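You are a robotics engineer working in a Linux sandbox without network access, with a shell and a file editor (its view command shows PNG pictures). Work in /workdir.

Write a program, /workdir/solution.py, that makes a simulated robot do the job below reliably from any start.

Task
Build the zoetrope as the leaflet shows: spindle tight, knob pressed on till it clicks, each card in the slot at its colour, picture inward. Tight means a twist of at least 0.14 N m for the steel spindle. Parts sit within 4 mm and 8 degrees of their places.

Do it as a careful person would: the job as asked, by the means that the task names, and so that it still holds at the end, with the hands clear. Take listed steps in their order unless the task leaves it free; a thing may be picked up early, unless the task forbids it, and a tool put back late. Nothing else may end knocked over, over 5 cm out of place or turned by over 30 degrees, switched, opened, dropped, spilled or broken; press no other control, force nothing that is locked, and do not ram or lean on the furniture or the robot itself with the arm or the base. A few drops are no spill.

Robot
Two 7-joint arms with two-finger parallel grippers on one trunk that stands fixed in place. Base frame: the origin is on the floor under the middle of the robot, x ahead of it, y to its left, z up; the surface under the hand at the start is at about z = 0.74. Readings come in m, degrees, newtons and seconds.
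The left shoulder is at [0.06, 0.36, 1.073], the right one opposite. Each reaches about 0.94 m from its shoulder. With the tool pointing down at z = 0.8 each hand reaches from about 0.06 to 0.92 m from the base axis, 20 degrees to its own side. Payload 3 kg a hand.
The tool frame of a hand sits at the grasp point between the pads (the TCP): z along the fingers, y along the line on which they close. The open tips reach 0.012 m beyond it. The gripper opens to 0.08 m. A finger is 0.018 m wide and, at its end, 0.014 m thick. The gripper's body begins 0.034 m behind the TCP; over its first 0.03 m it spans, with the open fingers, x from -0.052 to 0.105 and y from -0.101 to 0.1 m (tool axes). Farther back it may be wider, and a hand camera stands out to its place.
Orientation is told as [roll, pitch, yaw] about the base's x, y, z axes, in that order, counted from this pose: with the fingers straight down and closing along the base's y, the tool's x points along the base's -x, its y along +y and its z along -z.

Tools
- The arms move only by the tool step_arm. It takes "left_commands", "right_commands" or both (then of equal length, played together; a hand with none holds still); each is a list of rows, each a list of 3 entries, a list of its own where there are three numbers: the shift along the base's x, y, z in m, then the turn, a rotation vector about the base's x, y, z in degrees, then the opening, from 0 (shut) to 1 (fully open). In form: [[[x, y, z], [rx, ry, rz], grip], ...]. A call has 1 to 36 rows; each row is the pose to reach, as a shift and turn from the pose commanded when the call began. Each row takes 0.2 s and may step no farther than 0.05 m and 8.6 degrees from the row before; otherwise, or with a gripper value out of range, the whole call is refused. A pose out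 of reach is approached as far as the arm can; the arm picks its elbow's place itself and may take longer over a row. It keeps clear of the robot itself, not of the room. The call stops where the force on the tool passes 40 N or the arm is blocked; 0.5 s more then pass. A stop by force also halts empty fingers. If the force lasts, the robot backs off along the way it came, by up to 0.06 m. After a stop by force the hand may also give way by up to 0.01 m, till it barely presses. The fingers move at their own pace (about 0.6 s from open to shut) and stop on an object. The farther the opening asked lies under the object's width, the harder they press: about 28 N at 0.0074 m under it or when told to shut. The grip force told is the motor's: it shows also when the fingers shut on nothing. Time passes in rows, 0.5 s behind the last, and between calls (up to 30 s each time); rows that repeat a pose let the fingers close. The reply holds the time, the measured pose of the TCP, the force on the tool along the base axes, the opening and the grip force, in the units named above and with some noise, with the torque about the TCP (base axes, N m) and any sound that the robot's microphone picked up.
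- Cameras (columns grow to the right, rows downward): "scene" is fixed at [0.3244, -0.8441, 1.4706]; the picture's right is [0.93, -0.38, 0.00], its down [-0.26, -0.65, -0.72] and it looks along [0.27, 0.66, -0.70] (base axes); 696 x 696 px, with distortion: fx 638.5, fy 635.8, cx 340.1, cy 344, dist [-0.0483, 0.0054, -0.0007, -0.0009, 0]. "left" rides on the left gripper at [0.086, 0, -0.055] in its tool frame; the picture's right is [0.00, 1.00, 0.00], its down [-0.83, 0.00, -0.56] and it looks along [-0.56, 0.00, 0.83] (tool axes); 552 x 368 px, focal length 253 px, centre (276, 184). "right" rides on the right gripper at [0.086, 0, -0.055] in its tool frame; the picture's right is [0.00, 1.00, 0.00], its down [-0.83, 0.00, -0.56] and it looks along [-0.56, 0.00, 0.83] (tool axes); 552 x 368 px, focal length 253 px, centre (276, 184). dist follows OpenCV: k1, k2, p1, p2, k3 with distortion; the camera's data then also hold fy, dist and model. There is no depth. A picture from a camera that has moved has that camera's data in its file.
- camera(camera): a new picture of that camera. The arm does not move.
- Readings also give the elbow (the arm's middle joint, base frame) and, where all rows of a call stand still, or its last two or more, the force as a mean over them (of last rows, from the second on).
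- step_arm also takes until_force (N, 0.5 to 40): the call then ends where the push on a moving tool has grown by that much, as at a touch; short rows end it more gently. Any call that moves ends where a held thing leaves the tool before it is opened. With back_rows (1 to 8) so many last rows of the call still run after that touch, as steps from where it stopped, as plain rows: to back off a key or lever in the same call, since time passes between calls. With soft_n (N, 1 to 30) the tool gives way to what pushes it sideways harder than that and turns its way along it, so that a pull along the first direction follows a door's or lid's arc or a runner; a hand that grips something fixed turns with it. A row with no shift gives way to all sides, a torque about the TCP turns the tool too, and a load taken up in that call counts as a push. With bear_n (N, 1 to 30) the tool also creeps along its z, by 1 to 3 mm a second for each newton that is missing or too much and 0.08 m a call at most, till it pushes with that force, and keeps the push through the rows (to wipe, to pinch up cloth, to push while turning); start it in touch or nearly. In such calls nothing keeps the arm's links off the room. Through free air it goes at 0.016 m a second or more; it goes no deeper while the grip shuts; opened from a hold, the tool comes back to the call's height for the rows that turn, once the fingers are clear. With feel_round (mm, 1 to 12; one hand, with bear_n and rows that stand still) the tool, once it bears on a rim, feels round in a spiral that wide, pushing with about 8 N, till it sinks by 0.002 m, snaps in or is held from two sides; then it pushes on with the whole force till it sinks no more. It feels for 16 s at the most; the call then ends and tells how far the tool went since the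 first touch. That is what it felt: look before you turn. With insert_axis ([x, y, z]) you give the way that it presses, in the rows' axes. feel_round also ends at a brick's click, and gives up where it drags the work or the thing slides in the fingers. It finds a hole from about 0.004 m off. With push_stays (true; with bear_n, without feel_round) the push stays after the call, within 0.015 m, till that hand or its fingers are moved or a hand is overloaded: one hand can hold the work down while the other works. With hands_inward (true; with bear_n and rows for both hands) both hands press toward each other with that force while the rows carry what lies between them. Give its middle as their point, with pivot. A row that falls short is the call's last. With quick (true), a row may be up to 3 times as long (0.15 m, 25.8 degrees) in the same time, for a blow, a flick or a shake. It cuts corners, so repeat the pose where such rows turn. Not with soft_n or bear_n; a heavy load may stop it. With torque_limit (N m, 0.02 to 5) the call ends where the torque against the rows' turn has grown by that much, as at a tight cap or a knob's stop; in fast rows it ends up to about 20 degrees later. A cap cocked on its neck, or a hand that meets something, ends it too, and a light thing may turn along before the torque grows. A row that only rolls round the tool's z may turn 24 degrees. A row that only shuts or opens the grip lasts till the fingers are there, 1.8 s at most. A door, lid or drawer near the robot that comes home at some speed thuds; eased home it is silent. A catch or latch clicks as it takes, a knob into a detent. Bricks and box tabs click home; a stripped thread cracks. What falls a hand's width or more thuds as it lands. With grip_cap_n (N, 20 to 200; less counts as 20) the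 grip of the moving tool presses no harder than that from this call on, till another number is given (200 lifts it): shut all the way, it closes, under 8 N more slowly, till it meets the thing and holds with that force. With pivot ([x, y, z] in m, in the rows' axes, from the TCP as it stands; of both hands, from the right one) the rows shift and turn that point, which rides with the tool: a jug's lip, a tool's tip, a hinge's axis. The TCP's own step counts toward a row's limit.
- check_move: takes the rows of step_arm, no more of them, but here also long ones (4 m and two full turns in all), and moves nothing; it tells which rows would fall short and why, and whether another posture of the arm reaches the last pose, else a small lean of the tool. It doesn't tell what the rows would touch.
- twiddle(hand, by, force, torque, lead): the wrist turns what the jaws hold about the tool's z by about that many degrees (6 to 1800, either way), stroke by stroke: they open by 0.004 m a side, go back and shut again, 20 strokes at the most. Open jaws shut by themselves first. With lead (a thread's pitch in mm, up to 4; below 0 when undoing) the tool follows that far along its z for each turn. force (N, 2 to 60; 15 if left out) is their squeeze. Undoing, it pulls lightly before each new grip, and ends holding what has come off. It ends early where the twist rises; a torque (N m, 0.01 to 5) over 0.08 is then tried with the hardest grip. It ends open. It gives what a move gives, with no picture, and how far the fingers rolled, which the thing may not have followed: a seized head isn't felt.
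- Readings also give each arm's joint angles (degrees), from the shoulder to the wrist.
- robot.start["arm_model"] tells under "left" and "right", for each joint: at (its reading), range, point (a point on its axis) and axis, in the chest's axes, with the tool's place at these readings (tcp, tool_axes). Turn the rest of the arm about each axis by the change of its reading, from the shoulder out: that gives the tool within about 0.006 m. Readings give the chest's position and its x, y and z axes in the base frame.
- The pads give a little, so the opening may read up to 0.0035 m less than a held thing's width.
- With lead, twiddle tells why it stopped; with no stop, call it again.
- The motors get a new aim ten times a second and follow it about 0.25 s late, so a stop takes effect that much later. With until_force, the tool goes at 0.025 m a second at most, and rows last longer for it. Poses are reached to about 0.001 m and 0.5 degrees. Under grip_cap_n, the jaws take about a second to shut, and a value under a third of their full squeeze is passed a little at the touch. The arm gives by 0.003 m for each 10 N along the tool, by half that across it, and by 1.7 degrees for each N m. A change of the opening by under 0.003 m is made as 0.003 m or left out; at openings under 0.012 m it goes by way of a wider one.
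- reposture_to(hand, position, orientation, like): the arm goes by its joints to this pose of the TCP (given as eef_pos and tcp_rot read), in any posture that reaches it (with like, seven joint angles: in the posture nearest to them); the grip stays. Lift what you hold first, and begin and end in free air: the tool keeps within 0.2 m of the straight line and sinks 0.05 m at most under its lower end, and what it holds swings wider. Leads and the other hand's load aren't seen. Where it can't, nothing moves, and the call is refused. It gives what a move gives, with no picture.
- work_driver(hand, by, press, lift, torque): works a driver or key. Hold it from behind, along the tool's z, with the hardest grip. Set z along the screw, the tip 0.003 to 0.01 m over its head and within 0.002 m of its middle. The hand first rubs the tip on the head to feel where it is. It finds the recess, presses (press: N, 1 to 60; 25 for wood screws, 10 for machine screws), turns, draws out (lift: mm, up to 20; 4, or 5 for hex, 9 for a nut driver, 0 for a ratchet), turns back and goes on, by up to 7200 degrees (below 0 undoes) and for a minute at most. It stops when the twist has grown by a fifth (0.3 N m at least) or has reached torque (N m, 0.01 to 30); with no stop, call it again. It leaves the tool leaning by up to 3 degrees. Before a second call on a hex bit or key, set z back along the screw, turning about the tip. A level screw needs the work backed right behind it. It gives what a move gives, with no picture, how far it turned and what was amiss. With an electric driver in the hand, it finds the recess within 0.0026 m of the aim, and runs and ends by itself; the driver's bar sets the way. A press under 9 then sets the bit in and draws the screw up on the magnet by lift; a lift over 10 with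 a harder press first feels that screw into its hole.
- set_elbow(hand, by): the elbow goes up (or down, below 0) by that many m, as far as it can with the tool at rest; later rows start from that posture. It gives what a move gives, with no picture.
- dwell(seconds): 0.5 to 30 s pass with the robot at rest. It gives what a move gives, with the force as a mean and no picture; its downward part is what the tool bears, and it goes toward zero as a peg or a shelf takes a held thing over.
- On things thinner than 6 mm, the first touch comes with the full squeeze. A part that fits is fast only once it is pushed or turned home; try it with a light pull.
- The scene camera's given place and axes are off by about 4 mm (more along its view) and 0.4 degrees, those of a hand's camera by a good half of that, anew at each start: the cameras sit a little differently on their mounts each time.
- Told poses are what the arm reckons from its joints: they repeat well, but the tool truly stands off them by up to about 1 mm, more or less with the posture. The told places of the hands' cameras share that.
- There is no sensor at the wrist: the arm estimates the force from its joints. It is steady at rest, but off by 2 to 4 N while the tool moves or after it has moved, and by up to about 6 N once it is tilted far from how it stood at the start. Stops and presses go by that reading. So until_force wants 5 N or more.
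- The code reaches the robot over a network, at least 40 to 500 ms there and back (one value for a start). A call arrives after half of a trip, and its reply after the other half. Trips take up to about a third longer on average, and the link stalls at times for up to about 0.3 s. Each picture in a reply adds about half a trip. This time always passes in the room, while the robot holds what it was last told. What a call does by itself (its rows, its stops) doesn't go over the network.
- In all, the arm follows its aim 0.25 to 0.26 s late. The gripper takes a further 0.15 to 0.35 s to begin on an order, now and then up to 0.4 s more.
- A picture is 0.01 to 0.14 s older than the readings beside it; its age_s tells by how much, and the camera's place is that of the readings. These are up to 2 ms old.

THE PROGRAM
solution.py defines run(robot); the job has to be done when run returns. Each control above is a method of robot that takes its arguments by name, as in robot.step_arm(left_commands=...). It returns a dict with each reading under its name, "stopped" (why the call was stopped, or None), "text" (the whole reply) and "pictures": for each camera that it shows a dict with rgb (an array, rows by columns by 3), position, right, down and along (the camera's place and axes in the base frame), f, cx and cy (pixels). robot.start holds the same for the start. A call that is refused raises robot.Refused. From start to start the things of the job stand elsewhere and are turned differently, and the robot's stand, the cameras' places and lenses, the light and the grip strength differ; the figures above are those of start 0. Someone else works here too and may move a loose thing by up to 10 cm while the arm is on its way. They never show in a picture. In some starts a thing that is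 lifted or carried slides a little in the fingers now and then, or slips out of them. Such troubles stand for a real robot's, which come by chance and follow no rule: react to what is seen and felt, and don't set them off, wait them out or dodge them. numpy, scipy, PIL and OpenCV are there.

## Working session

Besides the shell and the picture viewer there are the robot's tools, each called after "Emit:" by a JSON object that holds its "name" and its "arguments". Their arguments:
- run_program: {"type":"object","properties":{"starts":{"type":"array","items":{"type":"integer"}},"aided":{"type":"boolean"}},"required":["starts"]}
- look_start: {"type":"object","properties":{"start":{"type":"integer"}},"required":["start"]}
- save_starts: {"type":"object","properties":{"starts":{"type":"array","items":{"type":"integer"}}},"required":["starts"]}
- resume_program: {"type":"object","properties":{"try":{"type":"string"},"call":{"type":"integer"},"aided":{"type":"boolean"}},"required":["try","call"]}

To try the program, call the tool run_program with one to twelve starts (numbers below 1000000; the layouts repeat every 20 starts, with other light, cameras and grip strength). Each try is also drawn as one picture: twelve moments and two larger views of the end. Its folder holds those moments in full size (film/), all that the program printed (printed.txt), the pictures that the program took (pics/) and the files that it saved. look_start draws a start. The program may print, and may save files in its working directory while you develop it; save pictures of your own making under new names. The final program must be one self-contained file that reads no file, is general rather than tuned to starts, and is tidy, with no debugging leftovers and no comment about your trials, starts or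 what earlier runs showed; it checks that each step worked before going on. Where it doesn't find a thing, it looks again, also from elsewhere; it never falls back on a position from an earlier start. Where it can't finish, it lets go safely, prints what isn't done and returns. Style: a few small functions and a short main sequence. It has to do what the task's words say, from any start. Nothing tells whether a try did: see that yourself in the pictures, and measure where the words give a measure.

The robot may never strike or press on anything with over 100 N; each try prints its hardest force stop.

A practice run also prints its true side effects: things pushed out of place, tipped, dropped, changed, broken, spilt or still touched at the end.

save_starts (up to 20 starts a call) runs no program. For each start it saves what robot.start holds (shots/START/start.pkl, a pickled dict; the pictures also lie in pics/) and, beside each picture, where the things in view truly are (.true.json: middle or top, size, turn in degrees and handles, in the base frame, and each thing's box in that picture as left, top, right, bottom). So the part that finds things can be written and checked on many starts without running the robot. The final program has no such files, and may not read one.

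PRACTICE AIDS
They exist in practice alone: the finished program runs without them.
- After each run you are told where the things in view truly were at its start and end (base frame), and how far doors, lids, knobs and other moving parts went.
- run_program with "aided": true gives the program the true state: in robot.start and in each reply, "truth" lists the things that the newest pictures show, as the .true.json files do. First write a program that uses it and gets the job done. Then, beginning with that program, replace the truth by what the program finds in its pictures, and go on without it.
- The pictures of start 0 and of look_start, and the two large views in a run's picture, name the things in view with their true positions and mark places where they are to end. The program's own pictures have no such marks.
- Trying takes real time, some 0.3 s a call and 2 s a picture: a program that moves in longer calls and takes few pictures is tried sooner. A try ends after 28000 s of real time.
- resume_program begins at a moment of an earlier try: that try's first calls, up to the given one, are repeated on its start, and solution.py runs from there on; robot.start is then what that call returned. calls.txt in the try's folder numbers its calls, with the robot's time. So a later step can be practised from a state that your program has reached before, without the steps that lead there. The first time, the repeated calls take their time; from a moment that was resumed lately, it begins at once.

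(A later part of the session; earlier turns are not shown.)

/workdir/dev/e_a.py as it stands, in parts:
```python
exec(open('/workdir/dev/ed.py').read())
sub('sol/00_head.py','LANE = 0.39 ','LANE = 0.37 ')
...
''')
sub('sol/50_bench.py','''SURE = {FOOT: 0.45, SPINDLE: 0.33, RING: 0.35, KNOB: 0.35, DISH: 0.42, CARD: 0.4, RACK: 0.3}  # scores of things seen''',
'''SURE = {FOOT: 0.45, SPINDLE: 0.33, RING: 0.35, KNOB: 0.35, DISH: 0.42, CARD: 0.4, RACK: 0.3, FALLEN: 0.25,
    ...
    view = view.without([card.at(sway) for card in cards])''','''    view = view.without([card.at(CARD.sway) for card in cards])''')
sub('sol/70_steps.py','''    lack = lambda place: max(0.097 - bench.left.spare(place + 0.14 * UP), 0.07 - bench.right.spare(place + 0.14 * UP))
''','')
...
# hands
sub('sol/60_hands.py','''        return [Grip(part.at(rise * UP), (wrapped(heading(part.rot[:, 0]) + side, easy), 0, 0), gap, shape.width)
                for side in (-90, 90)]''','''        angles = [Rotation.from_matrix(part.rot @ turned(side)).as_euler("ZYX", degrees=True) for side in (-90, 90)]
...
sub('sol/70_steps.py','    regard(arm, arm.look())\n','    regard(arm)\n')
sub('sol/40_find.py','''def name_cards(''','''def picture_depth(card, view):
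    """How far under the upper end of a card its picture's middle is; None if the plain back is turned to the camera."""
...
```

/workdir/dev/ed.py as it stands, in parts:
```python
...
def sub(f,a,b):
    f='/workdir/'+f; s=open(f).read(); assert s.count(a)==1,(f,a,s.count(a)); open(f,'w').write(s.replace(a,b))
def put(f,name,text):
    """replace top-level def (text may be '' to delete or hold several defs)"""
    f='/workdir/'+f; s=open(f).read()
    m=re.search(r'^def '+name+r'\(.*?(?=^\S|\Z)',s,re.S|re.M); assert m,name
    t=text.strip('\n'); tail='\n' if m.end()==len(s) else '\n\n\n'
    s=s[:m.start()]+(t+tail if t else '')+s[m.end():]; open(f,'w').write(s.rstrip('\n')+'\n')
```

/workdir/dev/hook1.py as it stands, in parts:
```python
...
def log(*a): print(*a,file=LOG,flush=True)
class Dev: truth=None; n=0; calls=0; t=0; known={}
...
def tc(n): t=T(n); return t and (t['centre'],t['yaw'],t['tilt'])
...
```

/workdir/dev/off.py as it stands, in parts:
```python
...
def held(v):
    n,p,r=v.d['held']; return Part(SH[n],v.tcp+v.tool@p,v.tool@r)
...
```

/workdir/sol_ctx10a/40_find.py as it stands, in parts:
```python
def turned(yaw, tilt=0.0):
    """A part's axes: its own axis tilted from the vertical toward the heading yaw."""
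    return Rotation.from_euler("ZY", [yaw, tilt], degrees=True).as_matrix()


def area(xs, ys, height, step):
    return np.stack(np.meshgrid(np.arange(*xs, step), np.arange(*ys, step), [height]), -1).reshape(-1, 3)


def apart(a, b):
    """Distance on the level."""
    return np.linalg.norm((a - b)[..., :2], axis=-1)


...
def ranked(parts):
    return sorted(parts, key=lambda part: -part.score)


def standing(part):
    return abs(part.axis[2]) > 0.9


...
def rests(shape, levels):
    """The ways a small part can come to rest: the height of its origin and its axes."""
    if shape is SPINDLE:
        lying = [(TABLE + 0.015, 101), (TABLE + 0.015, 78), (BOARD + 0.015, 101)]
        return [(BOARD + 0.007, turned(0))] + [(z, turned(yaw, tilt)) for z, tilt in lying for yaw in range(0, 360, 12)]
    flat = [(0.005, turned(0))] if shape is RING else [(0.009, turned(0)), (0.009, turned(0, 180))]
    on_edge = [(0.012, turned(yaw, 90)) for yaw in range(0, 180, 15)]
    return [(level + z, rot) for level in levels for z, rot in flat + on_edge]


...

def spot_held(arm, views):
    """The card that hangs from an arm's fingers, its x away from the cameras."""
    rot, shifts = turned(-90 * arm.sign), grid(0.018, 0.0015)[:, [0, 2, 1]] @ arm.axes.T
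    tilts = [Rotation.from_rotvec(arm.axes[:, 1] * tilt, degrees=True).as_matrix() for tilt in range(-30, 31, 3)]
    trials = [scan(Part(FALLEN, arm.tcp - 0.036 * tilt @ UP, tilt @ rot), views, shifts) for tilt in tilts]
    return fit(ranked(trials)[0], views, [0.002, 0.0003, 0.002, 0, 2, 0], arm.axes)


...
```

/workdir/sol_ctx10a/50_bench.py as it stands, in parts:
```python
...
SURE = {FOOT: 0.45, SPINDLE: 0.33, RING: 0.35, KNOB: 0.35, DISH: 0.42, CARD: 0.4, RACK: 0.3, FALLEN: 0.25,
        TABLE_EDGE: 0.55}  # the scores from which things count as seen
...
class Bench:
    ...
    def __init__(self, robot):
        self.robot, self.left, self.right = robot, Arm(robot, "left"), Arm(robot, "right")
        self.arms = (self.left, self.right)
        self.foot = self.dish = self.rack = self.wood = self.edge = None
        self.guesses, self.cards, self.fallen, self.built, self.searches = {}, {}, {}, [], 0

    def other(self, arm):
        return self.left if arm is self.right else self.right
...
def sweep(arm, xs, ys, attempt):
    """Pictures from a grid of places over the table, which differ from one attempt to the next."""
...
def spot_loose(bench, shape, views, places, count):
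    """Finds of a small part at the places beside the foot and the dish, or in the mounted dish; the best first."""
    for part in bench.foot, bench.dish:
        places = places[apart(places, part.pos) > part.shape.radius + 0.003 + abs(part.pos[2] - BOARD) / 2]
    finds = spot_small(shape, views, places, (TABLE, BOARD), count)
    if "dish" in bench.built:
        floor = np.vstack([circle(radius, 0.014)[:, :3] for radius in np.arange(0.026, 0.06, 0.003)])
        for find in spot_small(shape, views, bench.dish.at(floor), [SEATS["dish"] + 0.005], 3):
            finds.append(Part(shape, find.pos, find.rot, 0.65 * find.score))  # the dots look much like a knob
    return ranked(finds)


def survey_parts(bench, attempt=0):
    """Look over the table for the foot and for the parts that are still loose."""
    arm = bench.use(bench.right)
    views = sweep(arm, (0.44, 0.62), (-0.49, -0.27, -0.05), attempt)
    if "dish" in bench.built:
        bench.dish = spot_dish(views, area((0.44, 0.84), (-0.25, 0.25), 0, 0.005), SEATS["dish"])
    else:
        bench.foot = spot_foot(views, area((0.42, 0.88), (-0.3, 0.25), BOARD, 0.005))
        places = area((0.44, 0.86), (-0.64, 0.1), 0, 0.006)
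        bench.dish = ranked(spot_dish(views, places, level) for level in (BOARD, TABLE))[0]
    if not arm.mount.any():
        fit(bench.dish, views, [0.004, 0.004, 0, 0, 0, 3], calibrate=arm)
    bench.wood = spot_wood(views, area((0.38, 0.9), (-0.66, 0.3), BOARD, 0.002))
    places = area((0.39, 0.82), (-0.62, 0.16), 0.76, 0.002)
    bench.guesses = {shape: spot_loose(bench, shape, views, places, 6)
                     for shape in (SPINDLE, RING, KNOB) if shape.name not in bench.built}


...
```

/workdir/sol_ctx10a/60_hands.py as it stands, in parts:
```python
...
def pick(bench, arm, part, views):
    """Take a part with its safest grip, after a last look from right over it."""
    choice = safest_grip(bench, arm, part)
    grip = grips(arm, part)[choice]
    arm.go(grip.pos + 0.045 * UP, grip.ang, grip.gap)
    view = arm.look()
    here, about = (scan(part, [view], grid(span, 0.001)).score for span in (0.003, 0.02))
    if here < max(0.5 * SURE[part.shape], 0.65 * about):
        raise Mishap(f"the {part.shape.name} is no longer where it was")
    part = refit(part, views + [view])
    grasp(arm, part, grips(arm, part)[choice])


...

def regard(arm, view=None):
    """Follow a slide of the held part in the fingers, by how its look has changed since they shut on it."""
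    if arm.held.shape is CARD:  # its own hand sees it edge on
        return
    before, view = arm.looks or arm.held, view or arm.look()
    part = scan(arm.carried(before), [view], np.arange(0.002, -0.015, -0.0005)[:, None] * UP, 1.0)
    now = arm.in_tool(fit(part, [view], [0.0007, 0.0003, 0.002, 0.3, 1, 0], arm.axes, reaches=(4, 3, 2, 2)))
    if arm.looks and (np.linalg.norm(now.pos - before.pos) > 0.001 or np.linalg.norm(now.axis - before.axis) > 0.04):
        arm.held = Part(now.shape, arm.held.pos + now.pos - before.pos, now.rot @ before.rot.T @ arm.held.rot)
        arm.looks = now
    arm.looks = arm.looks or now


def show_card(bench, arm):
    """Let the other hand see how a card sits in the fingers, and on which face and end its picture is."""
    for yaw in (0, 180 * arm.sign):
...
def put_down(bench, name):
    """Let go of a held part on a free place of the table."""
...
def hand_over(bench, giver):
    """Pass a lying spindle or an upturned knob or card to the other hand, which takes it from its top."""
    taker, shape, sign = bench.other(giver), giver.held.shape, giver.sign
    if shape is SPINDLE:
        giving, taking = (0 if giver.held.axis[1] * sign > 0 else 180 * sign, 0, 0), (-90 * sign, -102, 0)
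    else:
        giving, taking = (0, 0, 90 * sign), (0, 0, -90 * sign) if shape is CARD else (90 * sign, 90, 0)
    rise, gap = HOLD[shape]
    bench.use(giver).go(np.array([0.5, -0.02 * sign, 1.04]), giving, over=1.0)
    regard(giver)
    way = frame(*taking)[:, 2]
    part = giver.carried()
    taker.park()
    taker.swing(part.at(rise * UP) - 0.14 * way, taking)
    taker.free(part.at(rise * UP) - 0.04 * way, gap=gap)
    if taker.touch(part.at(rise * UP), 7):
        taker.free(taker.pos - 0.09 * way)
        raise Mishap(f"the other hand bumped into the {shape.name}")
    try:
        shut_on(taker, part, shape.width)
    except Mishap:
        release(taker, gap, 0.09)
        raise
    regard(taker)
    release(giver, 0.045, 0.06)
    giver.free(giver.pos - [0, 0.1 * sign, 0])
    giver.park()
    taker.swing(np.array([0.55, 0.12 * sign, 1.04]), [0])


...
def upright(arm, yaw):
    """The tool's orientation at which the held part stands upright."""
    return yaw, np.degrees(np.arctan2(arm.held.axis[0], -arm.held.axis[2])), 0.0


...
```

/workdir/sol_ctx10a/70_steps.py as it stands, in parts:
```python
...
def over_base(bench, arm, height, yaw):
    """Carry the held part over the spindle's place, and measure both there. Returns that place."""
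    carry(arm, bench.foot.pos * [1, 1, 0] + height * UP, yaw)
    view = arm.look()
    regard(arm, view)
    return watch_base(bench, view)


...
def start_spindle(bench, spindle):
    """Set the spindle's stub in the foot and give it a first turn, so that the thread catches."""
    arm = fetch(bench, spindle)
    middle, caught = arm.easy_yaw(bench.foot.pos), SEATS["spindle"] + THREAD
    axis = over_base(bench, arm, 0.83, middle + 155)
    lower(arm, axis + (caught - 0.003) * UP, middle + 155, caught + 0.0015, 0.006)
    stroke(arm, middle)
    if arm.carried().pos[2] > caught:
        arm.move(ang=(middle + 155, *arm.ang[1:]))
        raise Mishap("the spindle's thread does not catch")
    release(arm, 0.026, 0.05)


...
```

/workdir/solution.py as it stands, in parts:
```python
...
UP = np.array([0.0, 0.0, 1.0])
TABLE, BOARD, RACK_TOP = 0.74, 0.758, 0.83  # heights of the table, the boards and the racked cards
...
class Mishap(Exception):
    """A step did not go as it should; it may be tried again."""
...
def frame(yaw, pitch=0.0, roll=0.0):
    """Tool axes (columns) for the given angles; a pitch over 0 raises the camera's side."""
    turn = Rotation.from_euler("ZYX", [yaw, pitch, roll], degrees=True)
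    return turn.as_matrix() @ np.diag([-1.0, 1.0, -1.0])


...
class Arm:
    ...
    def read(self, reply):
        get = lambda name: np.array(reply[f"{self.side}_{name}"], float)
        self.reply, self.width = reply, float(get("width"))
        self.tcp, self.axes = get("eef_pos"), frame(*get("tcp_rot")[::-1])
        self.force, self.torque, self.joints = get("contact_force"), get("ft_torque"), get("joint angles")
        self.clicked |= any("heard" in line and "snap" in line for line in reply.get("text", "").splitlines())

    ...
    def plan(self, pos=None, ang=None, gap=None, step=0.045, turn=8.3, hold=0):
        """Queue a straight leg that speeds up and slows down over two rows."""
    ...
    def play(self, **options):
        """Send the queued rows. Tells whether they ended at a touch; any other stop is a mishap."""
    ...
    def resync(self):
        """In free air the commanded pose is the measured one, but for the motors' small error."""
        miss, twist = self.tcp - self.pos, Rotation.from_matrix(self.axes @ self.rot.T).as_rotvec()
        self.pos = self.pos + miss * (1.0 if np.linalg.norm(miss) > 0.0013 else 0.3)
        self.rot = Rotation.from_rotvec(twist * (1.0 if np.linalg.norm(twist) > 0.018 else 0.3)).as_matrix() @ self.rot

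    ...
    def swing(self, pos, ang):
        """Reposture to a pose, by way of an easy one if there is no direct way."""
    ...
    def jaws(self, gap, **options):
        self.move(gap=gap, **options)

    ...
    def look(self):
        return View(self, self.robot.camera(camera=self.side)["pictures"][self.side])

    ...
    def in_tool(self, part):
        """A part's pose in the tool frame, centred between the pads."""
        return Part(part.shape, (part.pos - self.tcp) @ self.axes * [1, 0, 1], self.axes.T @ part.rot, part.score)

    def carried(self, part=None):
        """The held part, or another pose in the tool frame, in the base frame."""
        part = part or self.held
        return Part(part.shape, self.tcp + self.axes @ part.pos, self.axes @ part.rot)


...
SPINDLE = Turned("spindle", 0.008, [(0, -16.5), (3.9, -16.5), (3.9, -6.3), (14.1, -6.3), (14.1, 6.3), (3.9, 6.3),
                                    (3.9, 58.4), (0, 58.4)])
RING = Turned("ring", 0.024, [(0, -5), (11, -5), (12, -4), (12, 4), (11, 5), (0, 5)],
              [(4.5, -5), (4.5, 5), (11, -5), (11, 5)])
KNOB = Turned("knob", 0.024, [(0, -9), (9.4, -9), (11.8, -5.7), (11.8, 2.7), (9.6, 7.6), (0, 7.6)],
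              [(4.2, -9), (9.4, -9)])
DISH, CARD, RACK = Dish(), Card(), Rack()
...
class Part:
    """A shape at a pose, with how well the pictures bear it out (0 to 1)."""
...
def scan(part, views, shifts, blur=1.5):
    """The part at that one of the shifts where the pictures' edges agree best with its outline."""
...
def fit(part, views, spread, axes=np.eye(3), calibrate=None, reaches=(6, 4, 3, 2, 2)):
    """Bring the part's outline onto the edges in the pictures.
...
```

```bash
cd /workdir; python3 - <<'E'
exec(open('dev/ed.py').read())
put('sol/60_hands.py','regard','''
def regard(arm, view=None):
    """Follow a slide or swivel of the held part in the fingers, by how its look has changed since they shut on it."""
    if arm.held.shape is CARD:  # its own hand sees it edge on
        return
    before, view = arm.looks or arm.held, view or arm.look()
    now = spot_gripped(arm, before, view, 0)
    if arm.looks and now.shape is SPINDLE and standing(before) and now.score < 0.45:
        swivelled = ranked(spot_gripped(arm, before, view, swivel) for swivel in range(-80, 81, 4))[0]
        now = swivelled if swivelled.score > now.score + 0.06 else now
    if arm.looks and (np.linalg.norm(now.pos - before.pos) > 0.001 or np.linalg.norm(now.axis - before.axis) > 0.04):
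        arm.held = Part(now.shape, arm.held.pos + now.pos - before.pos, now.rot @ before.rot.T @ arm.held.rot)
        arm.looks = now
    arm.looks = arm.looks or now
''')
sub('sol/40_find.py','def spot_held(arm, views):','''def spot_gripped(arm, part, view, swivel):
    """A part in its own hand's picture and tool frame, near where a swivel between the pads and a slide put it."""
    part = arm.carried(Part(part.shape, turned(0, swivel) @ part.pos, turned(0, swivel) @ part.rot))
    part = scan(part, [view], np.arange(0.002, -0.015, -0.0005)[:, None] * UP, 1.0)
    return arm.in_tool(fit(part, [view], [0.0007, 0.0003, 0.002, 0.3, 1, 0], arm.axes, reaches=(4, 3, 2, 2)))


def spot_held(arm, views):''')
sub('sol/70_steps.py','''    axis = over_base(bench, arm, 0.83, middle + 155)
''','''    axis = over_base(bench, arm, 0.83, middle + 155)
    if abs(upright(arm, 0)[1]) > 20:
        put_down(bench, spindle.name)
        raise Mishap("the spindle has swivelled in the fingers")
''')
sub('sol/40_find.py','lying = [(TABLE + 0.015, 101), (TABLE + 0.015, 78), (BOARD + 0.015, 101)]','lying = product([TABLE + 0.015, BOARD + 0.015], [101, 78])  # the foot is about as high as the boards')
sub('sol/50_bench.py','''    """Finds of a small part at the places beside the foot and the dish, or in the mounted dish; the best first."""
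    for part in bench.foot, bench.dish:
''','''    """Finds of a small part at the places beside the dish or in the mounted dish; the best first."""
    for part in [bench.dish] if shape is SPINDLE else [bench.dish, bench.foot]:
''')
sub('sol/50_bench.py','''    views = sweep(arm, (0.44, 0.62), (-0.49, -0.27, -0.05), attempt)
''','''    xs = (0.44, 0.62) if attempt < 2 else (0.28, 0.44, 0.6)
    views = sweep(arm, xs, (-0.49, -0.27, -0.05), attempt)
''')
sub('sol/50_bench.py','places = area((0.39, 0.82), (-0.62, 0.16), 0.76, 0.002)','places = area((xs[0] - 0.05, 0.82), (-0.62, 0.16 + 0.04 * attempt), 0.76, 0.002)')
sub('sol/60_hands.py','''    if here < max(0.5 * SURE[part.shape], 0.65 * about):
        raise Mishap''','''    if here < max(0.5 * SURE[part.shape], 0.65 * about) and apart(part.pos, bench.doubted) > 0.003:
        bench.doubted = part.pos  # found there again, it is only half hidden from here
        raise Mishap''')
sub('sol/50_bench.py','''self.built, self.searches = {}, {}, {}, [], 0
''','''self.built, self.searches = {}, {}, {}, [], 0
        self.doubted = np.zeros(3)
''')
sub('sol/60_hands.py','taker.swing(np.array([0.55, 0.12 * sign, 1.04]), [0])','taker.swing(np.array([0.5, 0.04 * sign, 1.04]), [0])')
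E
cat > dev/x10.py <<'E'

# practice harness: let go of small parts and the dish somewhere on their carry
import random
STOP_AFTER='knob'; DROPPED=set(); WHICH=(SPINDLE,RING,DISH,KNOB)
_carry=carry
def carry(arm,goal,yaw,over=0.92):
    sh=arm.held.shape
    if sh not in WHICH or sh in DROPPED: return _carry(arm,goal,yaw,over)
    DROPPED.add(sh); share=random.Random(f'{Dev.start}{sh.name}').random()
    ang=np.array(upright(arm,yaw)); pos=goal-frame(*ang)@arm.held.pos
    if arm.pos[2]<.915: arm.plan([*arm.pos[:2],.92])
    arm.plan([*pos[:2],.92],ang).plan(pos,hold=1)
    n=len(arm.queue); k=int(1+share*(n-6)); g0=arm.width+.012
    arm.queue=[(p,a,g if i<k else g0) for i,(p,a,g) in enumerate(arm.queue)][:k+5]
    arm.play(); arm.held=None; arm.resync(); arm.jaws(0.0); arm.look(); log('DROP',sh.name,k,n,arm.tcp,'->',tc(sh.name),'foot',Dev.bench.foot.pos)
    raise Mishap('test drop')
E
bash dev/mk3.sh dev/x10.py; awk 'length>120' sol/*.py; grep -n "WHICH" solution.py | head -2
```

```text
1830:STOP_AFTER='knob'; DROPPED=set(); WHICH=(SPINDLE,RING,DISH,KNOB)
1834:    if sh not in WHICH or sh in DROPPED: return _carry(arm,goal,yaw,over)
```

Emit:
{"name": "run_program", "arguments": {"starts": [200,202,205,206,208,210,211,213,215,217], "aided": true}}

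```text
start 200: the program ran to its end; ended at 905 s after 431 calls; force stops 3, the hardest at 44 N; side effects: none; picture: runs/051_start200/film.png
truly, at the start (base frame, m): zoetrope foot middle [0.605, -0.019, 0.757], turned -18.0 degrees; brass bearing ring middle [0.508, -0.55, 0.745], turned 93.0 degrees; red zoetrope card middle [0.552, 0.372, 0.788], turned -90.0 degrees; orange zoetrope card middle [0.617, 0.228, 0.788], turned -90.0 degrees; yellow zoetrope card middle [0.749, 0.3, 0.788], turned -90.0 degrees; green zoetrope card middle [0.618, 0.372, 0.788], turned -90.0 degrees; teal zoetrope card middle [0.683, 0.228, 0.788], turned -90.0 degrees; blue zoetrope card middle [0.551, 0.3, 0.788], turned -90.0 degrees; purple zoetrope card middle [0.684, 0.372, 0.788], turned -90.0 degrees; pink zoetrope card middle [0.749, 0.228, 0.788], turned -90.0 degrees; brown zoetrope card middle [0.617, 0.3, 0.788], turned -90.0 degrees; grey zoetrope card middle [0.75, 0.372, 0.788], turned -90.0 degrees; white zoetrope card middle [0.551, 0.228, 0.788], turned -90.0 degrees; black zoetrope card middle [0.683, 0.3, 0.788], turned -90.0 degrees; slotted zoetrope dish middle [0.7, -0.391, 0.773], turned -143.0 degrees; steel spindle middle [0.523, -0.341, 0.786], turned -81.0 degrees
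truly, at the end (base frame, m): zoetrope foot middle [0.606, -0.018, 0.757], turned -19.0 degrees; red zoetrope card middle [0.552, 0.372, 0.788], turned -90.0 degrees; orange zoetrope card middle [0.617, 0.228, 0.788], turned -90.0 degrees; yellow zoetrope card middle [0.749, 0.3, 0.788], turned -90.0 degrees; green zoetrope card middle [0.618, 0.372, 0.788], turned -90.0 degrees; teal zoetrope card middle [0.683, 0.228, 0.788], turned -90.0 degrees; blue zoetrope card middle [0.551, 0.3, 0.788], turned -90.0 degrees; purple zoetrope card middle [0.684, 0.372, 0.788], turned -90.0 degrees; pink zoetrope card middle [0.749, 0.228, 0.788], turned -90.0 degrees; brown zoetrope card middle [0.617, 0.3, 0.788], turned -90.0 degrees; grey zoetrope card middle [0.75, 0.372, 0.788], turned -90.0 degrees; white zoetrope card middle [0.551, 0.228, 0.788], turned -90.0 degrees; black zoetrope card middle [0.683, 0.3, 0.788], turned -90.0 degrees; slotted zoetrope dish middle [0.606, -0.018, 0.813], turned 10.0 degrees; steel spindle middle [0.606, -0.018, 0.802], turned 173.0 degrees; spindle knob middle [0.515, -0.057, 0.749], turned 165.0 degrees
spindle: test drop
spindle: the spindle is not in its place
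ring: test drop
ring: the ring is not in its place
dish: test drop
dish: the dish is not in its place
dish: the dish is no longer where it was
dish: the dish is not in its place
knob: test drop
knob: the knob is not in its place
knob: the fingers met something before the knob
knob: the knob is not in its place
knob: the right arm stopped in row 18 (right hand): the force on the tool passed its limit at 41 N (the readings are from after the stop); the commanded pose is now the measured one
knob: the knob is not in its place
knob: the fingers met something before the knob
knob: the knob is not in its place
knob: the right arm stopped in row 18 (right hand): the force on the tool passed its limit at 44 N (the readings are from after the stop); the commanded pose is now the measured one
knob: the knob is not in its place
knob: the right arm stopped in row 18 (right hand): the force on the tool passed its limit at 42 N (the readings are from after the stop); the commanded pose is now the measured one
knob: the knob is not in its place

start 202: the program ran to its end; ended at 1729 s after 791 calls; force stops 1, the hardest at 40 N; side effects: none; picture: runs/051_start202/film.png
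truly, at the start (base frame, m): zoetrope foot middle [0.578, 0.03, 0.757], turned 92.0 degrees; brass bearing ring middle [0.501, -0.237, 0.763], turned 30.0 degrees; red zoetrope card middle [0.537, 0.466, 0.788], turned -99.0 degrees; orange zoetrope card middle [0.58, 0.314, 0.788], turned -99.0 degrees; yellow zoetrope card middle [0.722, 0.364, 0.788], turned -99.0 degrees; green zoetrope card middle [0.603, 0.456, 0.788], turned -99.0 degrees; teal zoetrope card middle [0.646, 0.303, 0.788], turned -99.0 degrees; blue zoetrope card middle [0.526, 0.395, 0.788], turned -99.0 degrees; purple zoetrope card middle [0.668, 0.446, 0.788], turned -99.0 degrees; pink zoetrope card middle [0.711, 0.293, 0.788], turned -99.0 degrees; brown zoetrope card middle [0.592, 0.385, 0.788], turned -99.0 degrees; grey zoetrope card middle [0.733, 0.436, 0.788], turned -99.0 degrees; white zoetrope card middle [0.515, 0.324, 0.788], turned -99.0 degrees; black zoetrope card middle [0.657, 0.375, 0.788], turned -99.0 degrees; slotted zoetrope dish middle [0.687, -0.39, 0.773], turned -18.0 degrees; steel spindle middle [0.546, -0.167, 0.758], turned 98.0 degrees
truly, at the end (base frame, m): zoetrope foot middle [0.577, 0.03, 0.757], turned 88.0 degrees; brass bearing ring middle [0.577, 0.03, 0.793], turned -175.0 degrees; slotted zoetrope dish middle [0.619, -0.121, 0.765], turned 4.0 degrees; steel spindle middle [0.577, 0.03, 0.802], turned 8.0 degrees; spindle knob middle [0.466, -0.412, 0.767], turned 54.0 degrees; zoetrope parts board middle [0.606, -0.318, 0.749], turned -100.0 degrees; zoetrope card board middle [0.631, 0.379, 0.749], turned -99.0 degrees
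spindle: the right arm stopped in row 24 (right hand): the held thing left the tool; the commanded pose is now the measured one
spindle: the spindle is not in its place
spindle: test drop
spindle: the spindle is not in its place
ring: test drop
ring: the ring is not in its place
ring: the right arm stopped in row 9 (right hand): the force on the tool passed its limit at 40 N (the readings are from after the stop); the commanded pose is now the measured one
dish: test drop
dish: the dish is not in its place
dish: the dish is not to be found
dish: the dish is not in its place
dish: the dish is not to be found
dish: the dish is not in its place
dish: the dish is not to be found
dish: the dish is not in its place
dish: the dish is not to be found
dish: the dish is not in its place
dish: the dish is not to be found
dish: the dish is not in its place
Not done: dish, knob, click, red, orange, yellow, green, teal, blue, purple, pink, brown, grey, white, black

start 205: the program ran to its end; ended at 935 s after 405 calls; force stops 0; side effects: none; picture: runs/051_start205/film.png
truly, at the start (base frame, m): zoetrope foot middle [0.668, -0.032, 0.757], turned -171.0 degrees; brass bearing ring middle [0.702, -0.328, 0.763], turned 107.0 degrees; red zoetrope card middle [0.523, 0.33, 0.788], turned -94.0 degrees; orange zoetrope card middle [0.58, 0.182, 0.788], turned -94.0 degrees; yellow zoetrope card middle [0.716, 0.246, 0.788], turned -94.0 degrees; green zoetrope card middle [0.589, 0.326, 0.788], turned -94.0 degrees; teal zoetrope card middle [0.646, 0.178, 0.788], turned -94.0 degrees; blue zoetrope card middle [0.519, 0.258, 0.788], turned -94.0 degrees; purple zoetrope card middle [0.655, 0.322, 0.788], turned -94.0 degrees; pink zoetrope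 card middle [0.712, 0.174, 0.788], turned -94.0 degrees; brown zoetrope card middle [0.585, 0.254, 0.788], turned -94.0 degrees; grey zoetrope card middle [0.721, 0.318, 0.788], turned -94.0 degrees; white zoetrope card middle [0.514, 0.186, 0.788], turned -94.0 degrees; black zoetrope card middle [0.651, 0.25, 0.788], turned -94.0 degrees; slotted zoetrope dish middle [0.626, -0.459, 0.773], turned -110.0 degrees; steel spindle middle [0.55, -0.288, 0.786], turned -119.0 degrees
truly, at the end (base frame, m): zoetrope foot middle [0.683, 0.006, 0.757], turned -172.0 degrees; brass bearing ring middle [0.702, -0.328, 0.763], turned 107.0 degrees; red zoetrope card middle [0.523, 0.33, 0.788], turned -94.0 degrees; orange zoetrope card middle [0.58, 0.182, 0.788], turned -94.0 degrees; yellow zoetrope card middle [0.716, 0.246, 0.788], turned -94.0 degrees; green zoetrope card middle [0.589, 0.326, 0.788], turned -94.0 degrees; teal zoetrope card middle [0.646, 0.178, 0.788], turned -94.0 degrees; blue zoetrope card middle [0.519, 0.258, 0.788], turned -94.0 degrees; purple zoetrope card middle [0.655, 0.322, 0.788], turned -94.0 degrees; pink zoetrope card middle [0.712, 0.174, 0.788], turned -94.0 degrees; brown zoetrope card middle [0.585, 0.254, 0.788], turned -94.0 degrees; grey zoetrope card middle [0.721, 0.318, 0.788], turned -94.0 degrees; white zoetrope card middle [0.514, 0.186, 0.788], turned -94.0 degrees; black zoetrope card middle [0.651, 0.25, 0.788], turned -94.0 degrees; slotted zoetrope dish middle [0.626, -0.459, 0.773], turned -110.0 degrees; steel spindle middle [0.458, -0.251, 0.778], turned -117.0 degrees
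right camera: the pictures of the foot disagree
spindle: test drop
spindle: the spindle is not in its place
spindle: the spindle has swivelled in the fingers
spindle: the spindle is not in its place
spindle: the spindle is not to be found
spindle: the spindle is not in its place
spindle: the spindle does not go in
spindle: the spindle does not go in
spindle: the work has moved
Not done: spindle, screwing, tightening, ring, dish, knob, click, red, orange, yellow, green, teal, blue, purple, pink, brown, grey, white, black

start 206: the program ran to its end; ended at 1173 s after 711 calls; force stops 0; side effects: none; picture: runs/051_start206/film.png
truly, at the start (base frame, m): zoetrope foot middle [0.686, -0.081, 0.757], turned -35.0 degrees; brass bearing ring middle [0.697, -0.372, 0.763], turned 33.0 degrees; red zoetrope card middle [0.519, 0.318, 0.788], turned -81.0 degrees; orange zoetrope card middle [0.605, 0.185, 0.788], turned -81.0 degrees; yellow zoetrope card middle [0.725, 0.276, 0.788], turned -81.0 degrees; green zoetrope card middle [0.584, 0.328, 0.788], turned -81.0 degrees; teal zoetrope card middle [0.671, 0.195, 0.788], turned -81.0 degrees; blue zoetrope card middle [0.529, 0.246, 0.788], turned -81.0 degrees; purple zoetrope card middle [0.649, 0.337, 0.788], turned -81.0 degrees; pink zoetrope card middle [0.736, 0.205, 0.788], turned -81.0 degrees; brown zoetrope card middle [0.595, 0.256, 0.788], turned -81.0 degrees; grey zoetrope card middle [0.714, 0.347, 0.788], turned -81.0 degrees; white zoetrope card middle [0.54, 0.175, 0.788], turned -81.0 degrees; black zoetrope card middle [0.66, 0.266, 0.788], turned -81.0 degrees; slotted zoetrope dish middle [0.649, -0.499, 0.773], turned 67.0 degrees; steel spindle middle [0.488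, -0.338, 0.786], turned -106.0 degrees
truly, at the end (base frame, m): zoetrope foot middle [0.624, -0.021, 0.757], turned -35.0 degrees; brass bearing ring middle [0.625, -0.021, 0.793], turned 49.0 degrees; orange zoetrope card middle [0.605, 0.185, 0.788], turned -81.0 degrees; white zoetrope card middle [0.54, 0.175, 0.788], turned -81.0 degrees; slotted zoetrope dish middle [0.636, -0.271, 0.766], turned 42.0 degrees; steel spindle middle [0.624, -0.021, 0.802], turned -71.0 degrees; spindle knob middle [0.476, -0.596, 0.752], turned 153.0 degrees; zoetrope parts board middle [0.577, -0.436, 0.749], turned -106.0 degrees; zoetrope card board middle [0.634, 0.262, 0.749], turned -81.0 degrees
spindle: test drop
spindle: the spindle is not in its place
ring: test drop
ring: the ring is not in its place
dish: test drop
dish: the dish is not in its place
dish: the dish is not to be found
dish: the dish is not in its place
dish: the dish is not to be found
dish: the dish is not in its place
dish: the dish is not to be found
dish: the dish is not in its place
dish: the dish is not to be found
dish: the dish is not in its place
dish: the dish is not to be found
dish: the dish is not in its place
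Not done: dish, knob, click, red, orange, yellow, green, teal, blue, purple, pink, brown, grey, white, black

start 208: the program ran to its end; ended at 1152 s after 556 calls; force stops 0; side effects: none; picture: runs/051_start208/film.png
truly, at the start (base frame, m): zoetrope foot middle [0.635, 0.064, 0.757], turned -48.0 degrees; brass bearing ring middle [0.503, -0.194, 0.763], turned -103.0 degrees; red zoetrope card middle [0.552, 0.434, 0.788], turned -100.0 degrees; orange zoetrope card middle [0.591, 0.28, 0.788], turned -100.0 degrees; yellow zoetrope card middle [0.734, 0.328, 0.788], turned -100.0 degrees; green zoetrope card middle [0.617, 0.422, 0.788], turned -100.0 degrees; teal zoetrope card middle [0.656, 0.268, 0.788], turned -100.0 degrees; blue zoetrope card middle [0.539, 0.363, 0.788], turned -100.0 degrees; purple zoetrope card middle [0.682, 0.41, 0.788], turned -100.0 degrees; pink zoetrope card middle [0.721, 0.257, 0.788], turned -100.0 degrees; brown zoetrope card middle [0.604, 0.351, 0.788], turned -100.0 degrees; grey zoetrope card middle [0.747, 0.399, 0.788], turned -100.0 degrees; white zoetrope card middle [0.526, 0.292, 0.788], turned -100.0 degrees; black zoetrope card middle [0.669, 0.339, 0.788], turned -100.0 degrees; slotted zoetrope dish middle [0.731, -0.375, 0.773], turned 32.0 degrees; steel spindle middle [0.522, -0.244, 0.786], turned -99.0 degrees
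truly, at the end (base frame, m): zoetrope foot middle [0.635, 0.064, 0.757], turned -48.0 degrees; brass bearing ring middle [0.503, -0.194, 0.763], turned -103.0 degrees; red zoetrope card middle [0.552, 0.434, 0.788], turned -100.0 degrees; orange zoetrope card middle [0.591, 0.28, 0.788], turned -100.0 degrees; yellow zoetrope card middle [0.734, 0.328, 0.788], turned -100.0 degrees; green zoetrope card middle [0.617, 0.422, 0.788], turned -100.0 degrees; teal zoetrope card middle [0.656, 0.268, 0.788], turned -100.0 degrees; blue zoetrope card middle [0.539, 0.363, 0.788], turned -100.0 degrees; purple zoetrope card middle [0.682, 0.41, 0.788], turned -100.0 degrees; pink zoetrope card middle [0.721, 0.257, 0.788], turned -100.0 degrees; brown zoetrope card middle [0.604, 0.351, 0.788], turned -100.0 degrees; grey zoetrope card middle [0.747, 0.399, 0.788], turned -100.0 degrees; white zoetrope card middle [0.526, 0.292, 0.788], turned -100.0 degrees; black zoetrope card middle [0.669, 0.339, 0.788], turned -100.0 degrees; slotted zoetrope dish middle [0.731, -0.375, 0.773], turned 32.0 degrees; steel spindle middle [0.483, -0.525, 0.778], turned 18.0 degrees
spindle: test drop
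spindle: the spindle is not in its place
spindle: the spindle is not to be found
spindle: the spindle is not in its place
spindle: the spindle is no longer where it was
spindle: the spindle is not in its place
spindle: the spindle is not to be found
spindle: the spindle is not in its place
spindle: the spindle is not to be found
spindle: the spindle is not in its place
spindle: the spindle does not go in
Not done: spindle, screwing, tightening, ring, dish, knob, click, red, orange, yellow, green, teal, blue, purple, pink, brown, grey, white, black

start 210: the program ran to its end; ended at 339 s after 166 calls; force stops 0; side effects: none; picture: runs/051_start210/film.png
truly, at the start (base frame, m): zoetrope foot middle [0.726, 0.037, 0.757], turned 54.0 degrees; brass bearing ring middle [0.487, -0.411, 0.752], turned -90.0 degrees; red zoetrope card middle [0.602, 0.404, 0.788], turned -91.0 degrees; orange zoetrope card middle [0.665, 0.259, 0.788], turned -91.0 degrees; yellow zoetrope card middle [0.798, 0.328, 0.788], turned -91.0 degrees; green zoetrope card middle [0.668, 0.403, 0.788], turned -91.0 degrees; teal zoetrope card middle [0.731, 0.257, 0.788], turned -91.0 degrees; blue zoetrope card middle [0.6, 0.332, 0.788], turned -91.0 degrees; purple zoetrope card middle [0.734, 0.401, 0.788], turned -91.0 degrees; pink zoetrope card middle [0.797, 0.256, 0.788], turned -91.0 degrees; brown zoetrope card middle [0.666, 0.331, 0.788], turned -91.0 degrees; grey zoetrope card middle [0.8, 0.399, 0.788], turned -91.0 degrees; white zoetrope card middle [0.599, 0.26, 0.788], turned -91.0 degrees; black zoetrope card middle [0.732, 0.329, 0.788], turned -91.0 degrees; slotted zoetrope dish middle [0.662, -0.259, 0.773], turned 89.0 degrees;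 steel spindle middle [0.532, -0.292, 0.786], turned -89.0 degrees
truly, at the end (base frame, m): zoetrope foot middle [0.652, 0.03, 0.757], turned 55.0 degrees; brass bearing ring middle [0.487, -0.411, 0.752], turned -90.0 degrees; red zoetrope card middle [0.602, 0.404, 0.788], turned -91.0 degrees; orange zoetrope card middle [0.665, 0.259, 0.788], turned -91.0 degrees; yellow zoetrope card middle [0.798, 0.328, 0.788], turned -91.0 degrees; green zoetrope card middle [0.668, 0.403, 0.788], turned -91.0 degrees; teal zoetrope card middle [0.731, 0.257, 0.788], turned -91.0 degrees; blue zoetrope card middle [0.6, 0.332, 0.788], turned -91.0 degrees; purple zoetrope card middle [0.734, 0.401, 0.788], turned -91.0 degrees; pink zoetrope card middle [0.797, 0.256, 0.788], turned -91.0 degrees; brown zoetrope card middle [0.666, 0.331, 0.788], turned -91.0 degrees; grey zoetrope card middle [0.8, 0.399, 0.788], turned -91.0 degrees; white zoetrope card middle [0.599, 0.26, 0.788], turned -91.0 degrees; black zoetrope card middle [0.732, 0.329, 0.788], turned -91.0 degrees; slotted zoetrope dish middle [0.662, -0.259, 0.773], turned 89.0 degrees; steel spindle middle [0.446, -0.224, 0.751], turned -176.0 degrees
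spindle: test drop
spindle: the spindle is not in its place
spindle: the right arm does not reach
spindle: the spindle is not in its place
spindle: the right arm does not reach
spindle: the spindle is not in its place
spindle: the right arm does not reach
spindle: the right arm does not reach
spindle: the right arm does not reach
Not done: spindle, screwing, tightening, ring, dish, knob, click, red, orange, yellow, green, teal, blue, purple, pink, brown, grey, white, black

start 211: the program ran to its end; ended at 1170 s after 715 calls; force stops 0; side effects: none; picture: runs/051_start211/film.png
truly, at the start (base frame, m): zoetrope foot middle [0.681, -0.129, 0.757], turned 122.0 degrees; brass bearing ring middle [0.547, -0.281, 0.763], turned 138.0 degrees; red zoetrope card middle [0.573, 0.318, 0.788], turned -98.0 degrees; orange zoetrope card middle [0.618, 0.167, 0.788], turned -98.0 degrees; yellow zoetrope card middle [0.759, 0.219, 0.788], turned -98.0 degrees; green zoetrope card middle [0.638, 0.309, 0.788], turned -98.0 degrees; teal zoetrope card middle [0.683, 0.157, 0.788], turned -98.0 degrees; blue zoetrope card middle [0.563, 0.247, 0.788], turned -98.0 degrees; purple zoetrope card middle [0.704, 0.3, 0.788], turned -98.0 degrees; pink zoetrope card middle [0.749, 0.148, 0.788], turned -98.0 degrees; brown zoetrope card middle [0.628, 0.238, 0.788], turned -98.0 degrees; grey zoetrope card middle [0.769, 0.291, 0.788], turned -98.0 degrees; white zoetrope card middle [0.553, 0.176, 0.788], turned -98.0 degrees; black zoetrope card middle [0.694, 0.229, 0.788], turned -98.0 degrees; slotted zoetrope dish middle [0.741, -0.453, 0.773], turned -53.0 degrees; steel spindle middle [0.542, -0.326, 0.786], turned -93.0 degrees
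truly, at the end (base frame, m): zoetrope foot middle [0.603, -0.05, 0.757], turned 121.0 degrees; brass bearing ring middle [0.602, -0.05, 0.793], turned 83.0 degrees; red zoetrope card middle [0.573, 0.318, 0.788], turned -98.0 degrees; orange zoetrope card middle [0.618, 0.167, 0.788], turned -98.0 degrees; green zoetrope card middle [0.638, 0.309, 0.788], turned -98.0 degrees; blue zoetrope card middle [0.563, 0.247, 0.788], turned -98.0 degrees; purple zoetrope card middle [0.704, 0.3, 0.788], turned -98.0 degrees; pink zoetrope card middle [0.749, 0.148, 0.788], turned -98.0 degrees; brown zoetrope card middle [0.628, 0.238, 0.788], turned -98.0 degrees; white zoetrope card middle [0.553, 0.176, 0.788], turned -98.0 degrees; black zoetrope card middle [0.694, 0.229, 0.788], turned -98.0 degrees; slotted zoetrope dish middle [0.637, -0.15, 0.772], turned -2.0 degrees; steel spindle middle [0.603, -0.05, 0.802], turned -16.0 degrees; spindle knob middle [0.515, -0.492, 0.767], turned -170.0 degrees; zoetrope parts board middle [0.65, -0.402, 0.749], turned -93.0 degrees; zoetrope card board middle [0.668, 0.232, 0.749], turned -98.0 degrees
spindle: test drop
spindle: the spindle is not in its place
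ring: test drop
ring: the ring is not in its place
dish: test drop
dish: the dish is not in its place
dish: the dish is not to be found
dish: the dish is not in its place
dish: the dish is not to be found
dish: the dish is not in its place
dish: the dish is not to be found
dish: the dish is not in its place
dish: the dish is not to be found
dish: the dish is not in its place
dish: the dish is not to be found
dish: the dish is not in its place
Not done: dish, knob, click, red, orange, yellow, green, teal, blue, purple, pink, brown, grey, white, black

start 213: the program ran to its end; ended at 1247 s after 593 calls; force stops 0; side effects: none; picture: runs/051_start213/film.png
truly, at the start (base frame, m): zoetrope foot middle [0.596, 0.009, 0.757], turned 24.0 degrees; brass bearing ring middle [0.752, -0.396, 0.763], turned -40.0 degrees; red zoetrope card middle [0.511, 0.368, 0.788], turned -94.0 degrees; orange zoetrope card middle [0.568, 0.22, 0.788], turned -94.0 degrees; yellow zoetrope card middle [0.704, 0.284, 0.788], turned -94.0 degrees; green zoetrope card middle [0.577, 0.364, 0.788], turned -94.0 degrees; teal zoetrope card middle [0.634, 0.216, 0.788], turned -94.0 degrees; blue zoetrope card middle [0.507, 0.296, 0.788], turned -94.0 degrees; purple zoetrope card middle [0.643, 0.36, 0.788], turned -94.0 degrees; pink zoetrope card middle [0.7, 0.212, 0.788], turned -94.0 degrees; brown zoetrope card middle [0.573, 0.292, 0.788], turned -94.0 degrees; grey zoetrope card middle [0.709, 0.356, 0.788], turned -94.0 degrees; white zoetrope card middle [0.502, 0.225, 0.788], turned -94.0 degrees; black zoetrope card middle [0.639, 0.288, 0.788], turned -94.0 degrees; slotted zoetrope dish middle [0.661, -0.281, 0.773], turned 165.0 degrees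; steel spindle middle [0.532, -0.287, 0.786], turned -106.0 degrees
truly, at the end (base frame, m): zoetrope foot middle [0.534, -0.001, 0.757], turned 23.0 degrees; brass bearing ring middle [0.752, -0.396, 0.763], turned -40.0 degrees; orange zoetrope card middle [0.568, 0.22, 0.788], turned -94.0 degrees; blue zoetrope card middle [0.507, 0.296, 0.788], turned -94.0 degrees; grey zoetrope card middle [0.709, 0.356, 0.788], turned -94.0 degrees; white zoetrope card middle [0.502, 0.225, 0.788], turned -94.0 degrees; slotted zoetrope dish middle [0.661, -0.281, 0.773], turned 165.0 degrees; steel spindle middle [0.534, -0.264, 0.796], turned -86.0 degrees; spindle knob middle [0.477, -0.515, 0.749], turned 171.0 degrees; zoetrope parts board middle [0.62, -0.385, 0.749], turned -106.0 degrees; zoetrope card board middle [0.613, 0.29, 0.749], turned -94.0 degrees
right camera: the pictures of the foot disagree
spindle: test drop
spindle: the spindle is not in its place
spindle: the spindle is not to be found
spindle: the spindle is not in its place
spindle: the spindle is not to be found
spindle: the spindle is not in its place
spindle: the spindle is not to be found
spindle: the spindle is not in its place
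spindle: the spindle is no longer where it was
spindle: the spindle is not in its place
spindle: the spindle is not to be found
spindle: the spindle is not in its place
Not done: spindle, screwing, tightening, ring, dish, knob, click, red, orange, yellow, green, teal, blue, purple, pink, brown, grey, white, black

start 215: the program ran to its end; ended at 736 s after 374 calls; force stops 0; side effects: none; picture: runs/051_start215/film.png
truly, at the start (base frame, m): zoetrope foot middle [0.698, -0.007, 0.757], turned -137.0 degrees; brass bearing ring middle [0.45, -0.473, 0.745], turned -159.0 degrees; red zoetrope card middle [0.537, 0.422, 0.788], turned -84.0 degrees; orange zoetrope card middle [0.617, 0.285, 0.788], turned -84.0 degrees; yellow zoetrope card middle [0.741, 0.369, 0.788], turned -84.0 degrees; green zoetrope card middle [0.603, 0.428, 0.788], turned -84.0 degrees; teal zoetrope card middle [0.683, 0.291, 0.788], turned -84.0 degrees; blue zoetrope card middle [0.544, 0.35, 0.788], turned -84.0 degrees; purple zoetrope card middle [0.669, 0.435, 0.788], turned -84.0 degrees; pink zoetrope card middle [0.748, 0.298, 0.788], turned -84.0 degrees; brown zoetrope card middle [0.61, 0.357, 0.788], turned -84.0 degrees; grey zoetrope card middle [0.734, 0.441, 0.788], turned -84.0 degrees; white zoetrope card middle [0.551, 0.279, 0.788], turned -84.0 degrees; black zoetrope card middle [0.676, 0.363, 0.788], turned -84.0 degrees; slotted zoetrope dish middle [0.665, -0.289, 0.773], turned 75.0 degrees; steel spindle middle [0.488, -0.254, 0.786], turned -89.0 degrees
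truly, at the end (base frame, m): zoetrope foot middle [0.64, 0.01, 0.757], turned -138.0 degrees; red zoetrope card middle [0.537, 0.422, 0.788], turned -84.0 degrees; orange zoetrope card middle [0.617, 0.285, 0.788], turned -84.0 degrees; yellow zoetrope card middle [0.741, 0.369, 0.788], turned -84.0 degrees; green zoetrope card middle [0.603, 0.428, 0.788], turned -84.0 degrees; teal zoetrope card middle [0.683, 0.291, 0.788], turned -84.0 degrees; blue zoetrope card middle [0.544, 0.35, 0.788], turned -84.0 degrees; purple zoetrope card middle [0.669, 0.435, 0.788], turned -84.0 degrees; pink zoetrope card middle [0.748, 0.298, 0.788], turned -84.0 degrees; brown zoetrope card middle [0.61, 0.357, 0.788], turned -84.0 degrees; grey zoetrope card middle [0.734, 0.441, 0.788], turned -84.0 degrees; white zoetrope card middle [0.551, 0.279, 0.788], turned -84.0 degrees; black zoetrope card middle [0.676, 0.363, 0.788], turned -84.0 degrees; slotted zoetrope dish middle [0.639, 0.01, 0.813], turned 15.0 degrees; steel spindle middle [0.64, 0.01, 0.802], turned 105.0 degrees; spindle knob middle [0.64, 0.01, 0.839], turned -124.0 degrees
spindle: test drop
spindle: the spindle is not in its place
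ring: test drop
ring: the ring is not in its place
dish: test drop
dish: the dish is not in its place
knob: test drop
knob: the knob is not in its place

start 217: the program ran to its end; ended at 492 s after 275 calls; force stops 0; side effects: none; picture: runs/051_start217/film.png
truly, at the start (base frame, m): zoetrope foot middle [0.672, 0.056, 0.757], turned -1.0 degrees; brass bearing ring middle [0.588, -0.419, 0.763], turned -44.0 degrees; red zoetrope card middle [0.552, 0.454, 0.788], turned -109.0 degrees; orange zoetrope card middle [0.569, 0.297, 0.788], turned -109.0 degrees; yellow zoetrope card middle [0.717, 0.323, 0.788], turned -109.0 degrees; green zoetrope card middle [0.615, 0.433, 0.788], turned -109.0 degrees; teal zoetrope card middle [0.631, 0.276, 0.788], turned -109.0 degrees; blue zoetrope card middle [0.529, 0.386, 0.788], turned -109.0 degrees; purple zoetrope card middle [0.677, 0.412, 0.788], turned -109.0 degrees; pink zoetrope card middle [0.694, 0.254, 0.788], turned -109.0 degrees; brown zoetrope card middle [0.592, 0.365, 0.788], turned -109.0 degrees; grey zoetrope card middle [0.74, 0.391, 0.788], turned -109.0 degrees; white zoetrope card middle [0.506, 0.318, 0.788], turned -109.0 degrees; black zoetrope card middle [0.654, 0.344, 0.788], turned -109.0 degrees; slotted zoetrope dish middle [0.722, -0.308, 0.773], turned -3.0 degrees; steel spindle middle [0.571, -0.166, 0.76], turned 101.0 degrees
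truly, at the end (base frame, m): zoetrope foot middle [0.639, 0.041, 0.757], turned -1.0 degrees; brass bearing ring middle [0.588, -0.419, 0.763], turned -44.0 degrees; yellow zoetrope card middle [0.717, 0.323, 0.788], turned -109.0 degrees; teal zoetrope card middle [0.631, 0.276, 0.788], turned -109.0 degrees; purple zoetrope card middle [0.677, 0.412, 0.788], turned -109.0 degrees; pink zoetrope card middle [0.694, 0.254, 0.788], turned -109.0 degrees; grey zoetrope card middle [0.74, 0.391, 0.788], turned -109.0 degrees; black zoetrope card middle [0.654, 0.344, 0.788], turned -109.0 degrees; slotted zoetrope dish middle [0.722, -0.308, 0.773], turned -3.0 degrees; steel spindle middle [0.732, 0.088, 0.751], turned 128.0 degrees; spindle knob middle [0.504, -0.401, 0.767], turned 82.0 degrees; zoetrope card board middle [0.63, 0.352, 0.749], turned -109.0 degrees; zoetrope parts board middle [0.643, -0.307, 0.749], turned -98.0 degrees
spindle: the fingers met something before the spindle
spindle: the spindle is not in its place
spindle: test drop
spindle: the spindle is not in its place
spindle: the spindle is not to be found
screwing: the fingers missed the spindle
screwing: the fingers missed the spindle
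screwing: the fingers missed the spindle
screwing: the fingers missed the spindle
screwing: the fingers missed the spindle
screwing: the fingers missed the spindle
Not done: screwing, tightening, ring, dish, knob, click, red, orange, yellow, green, teal, blue, purple, pink, brown, grey, white, black
```

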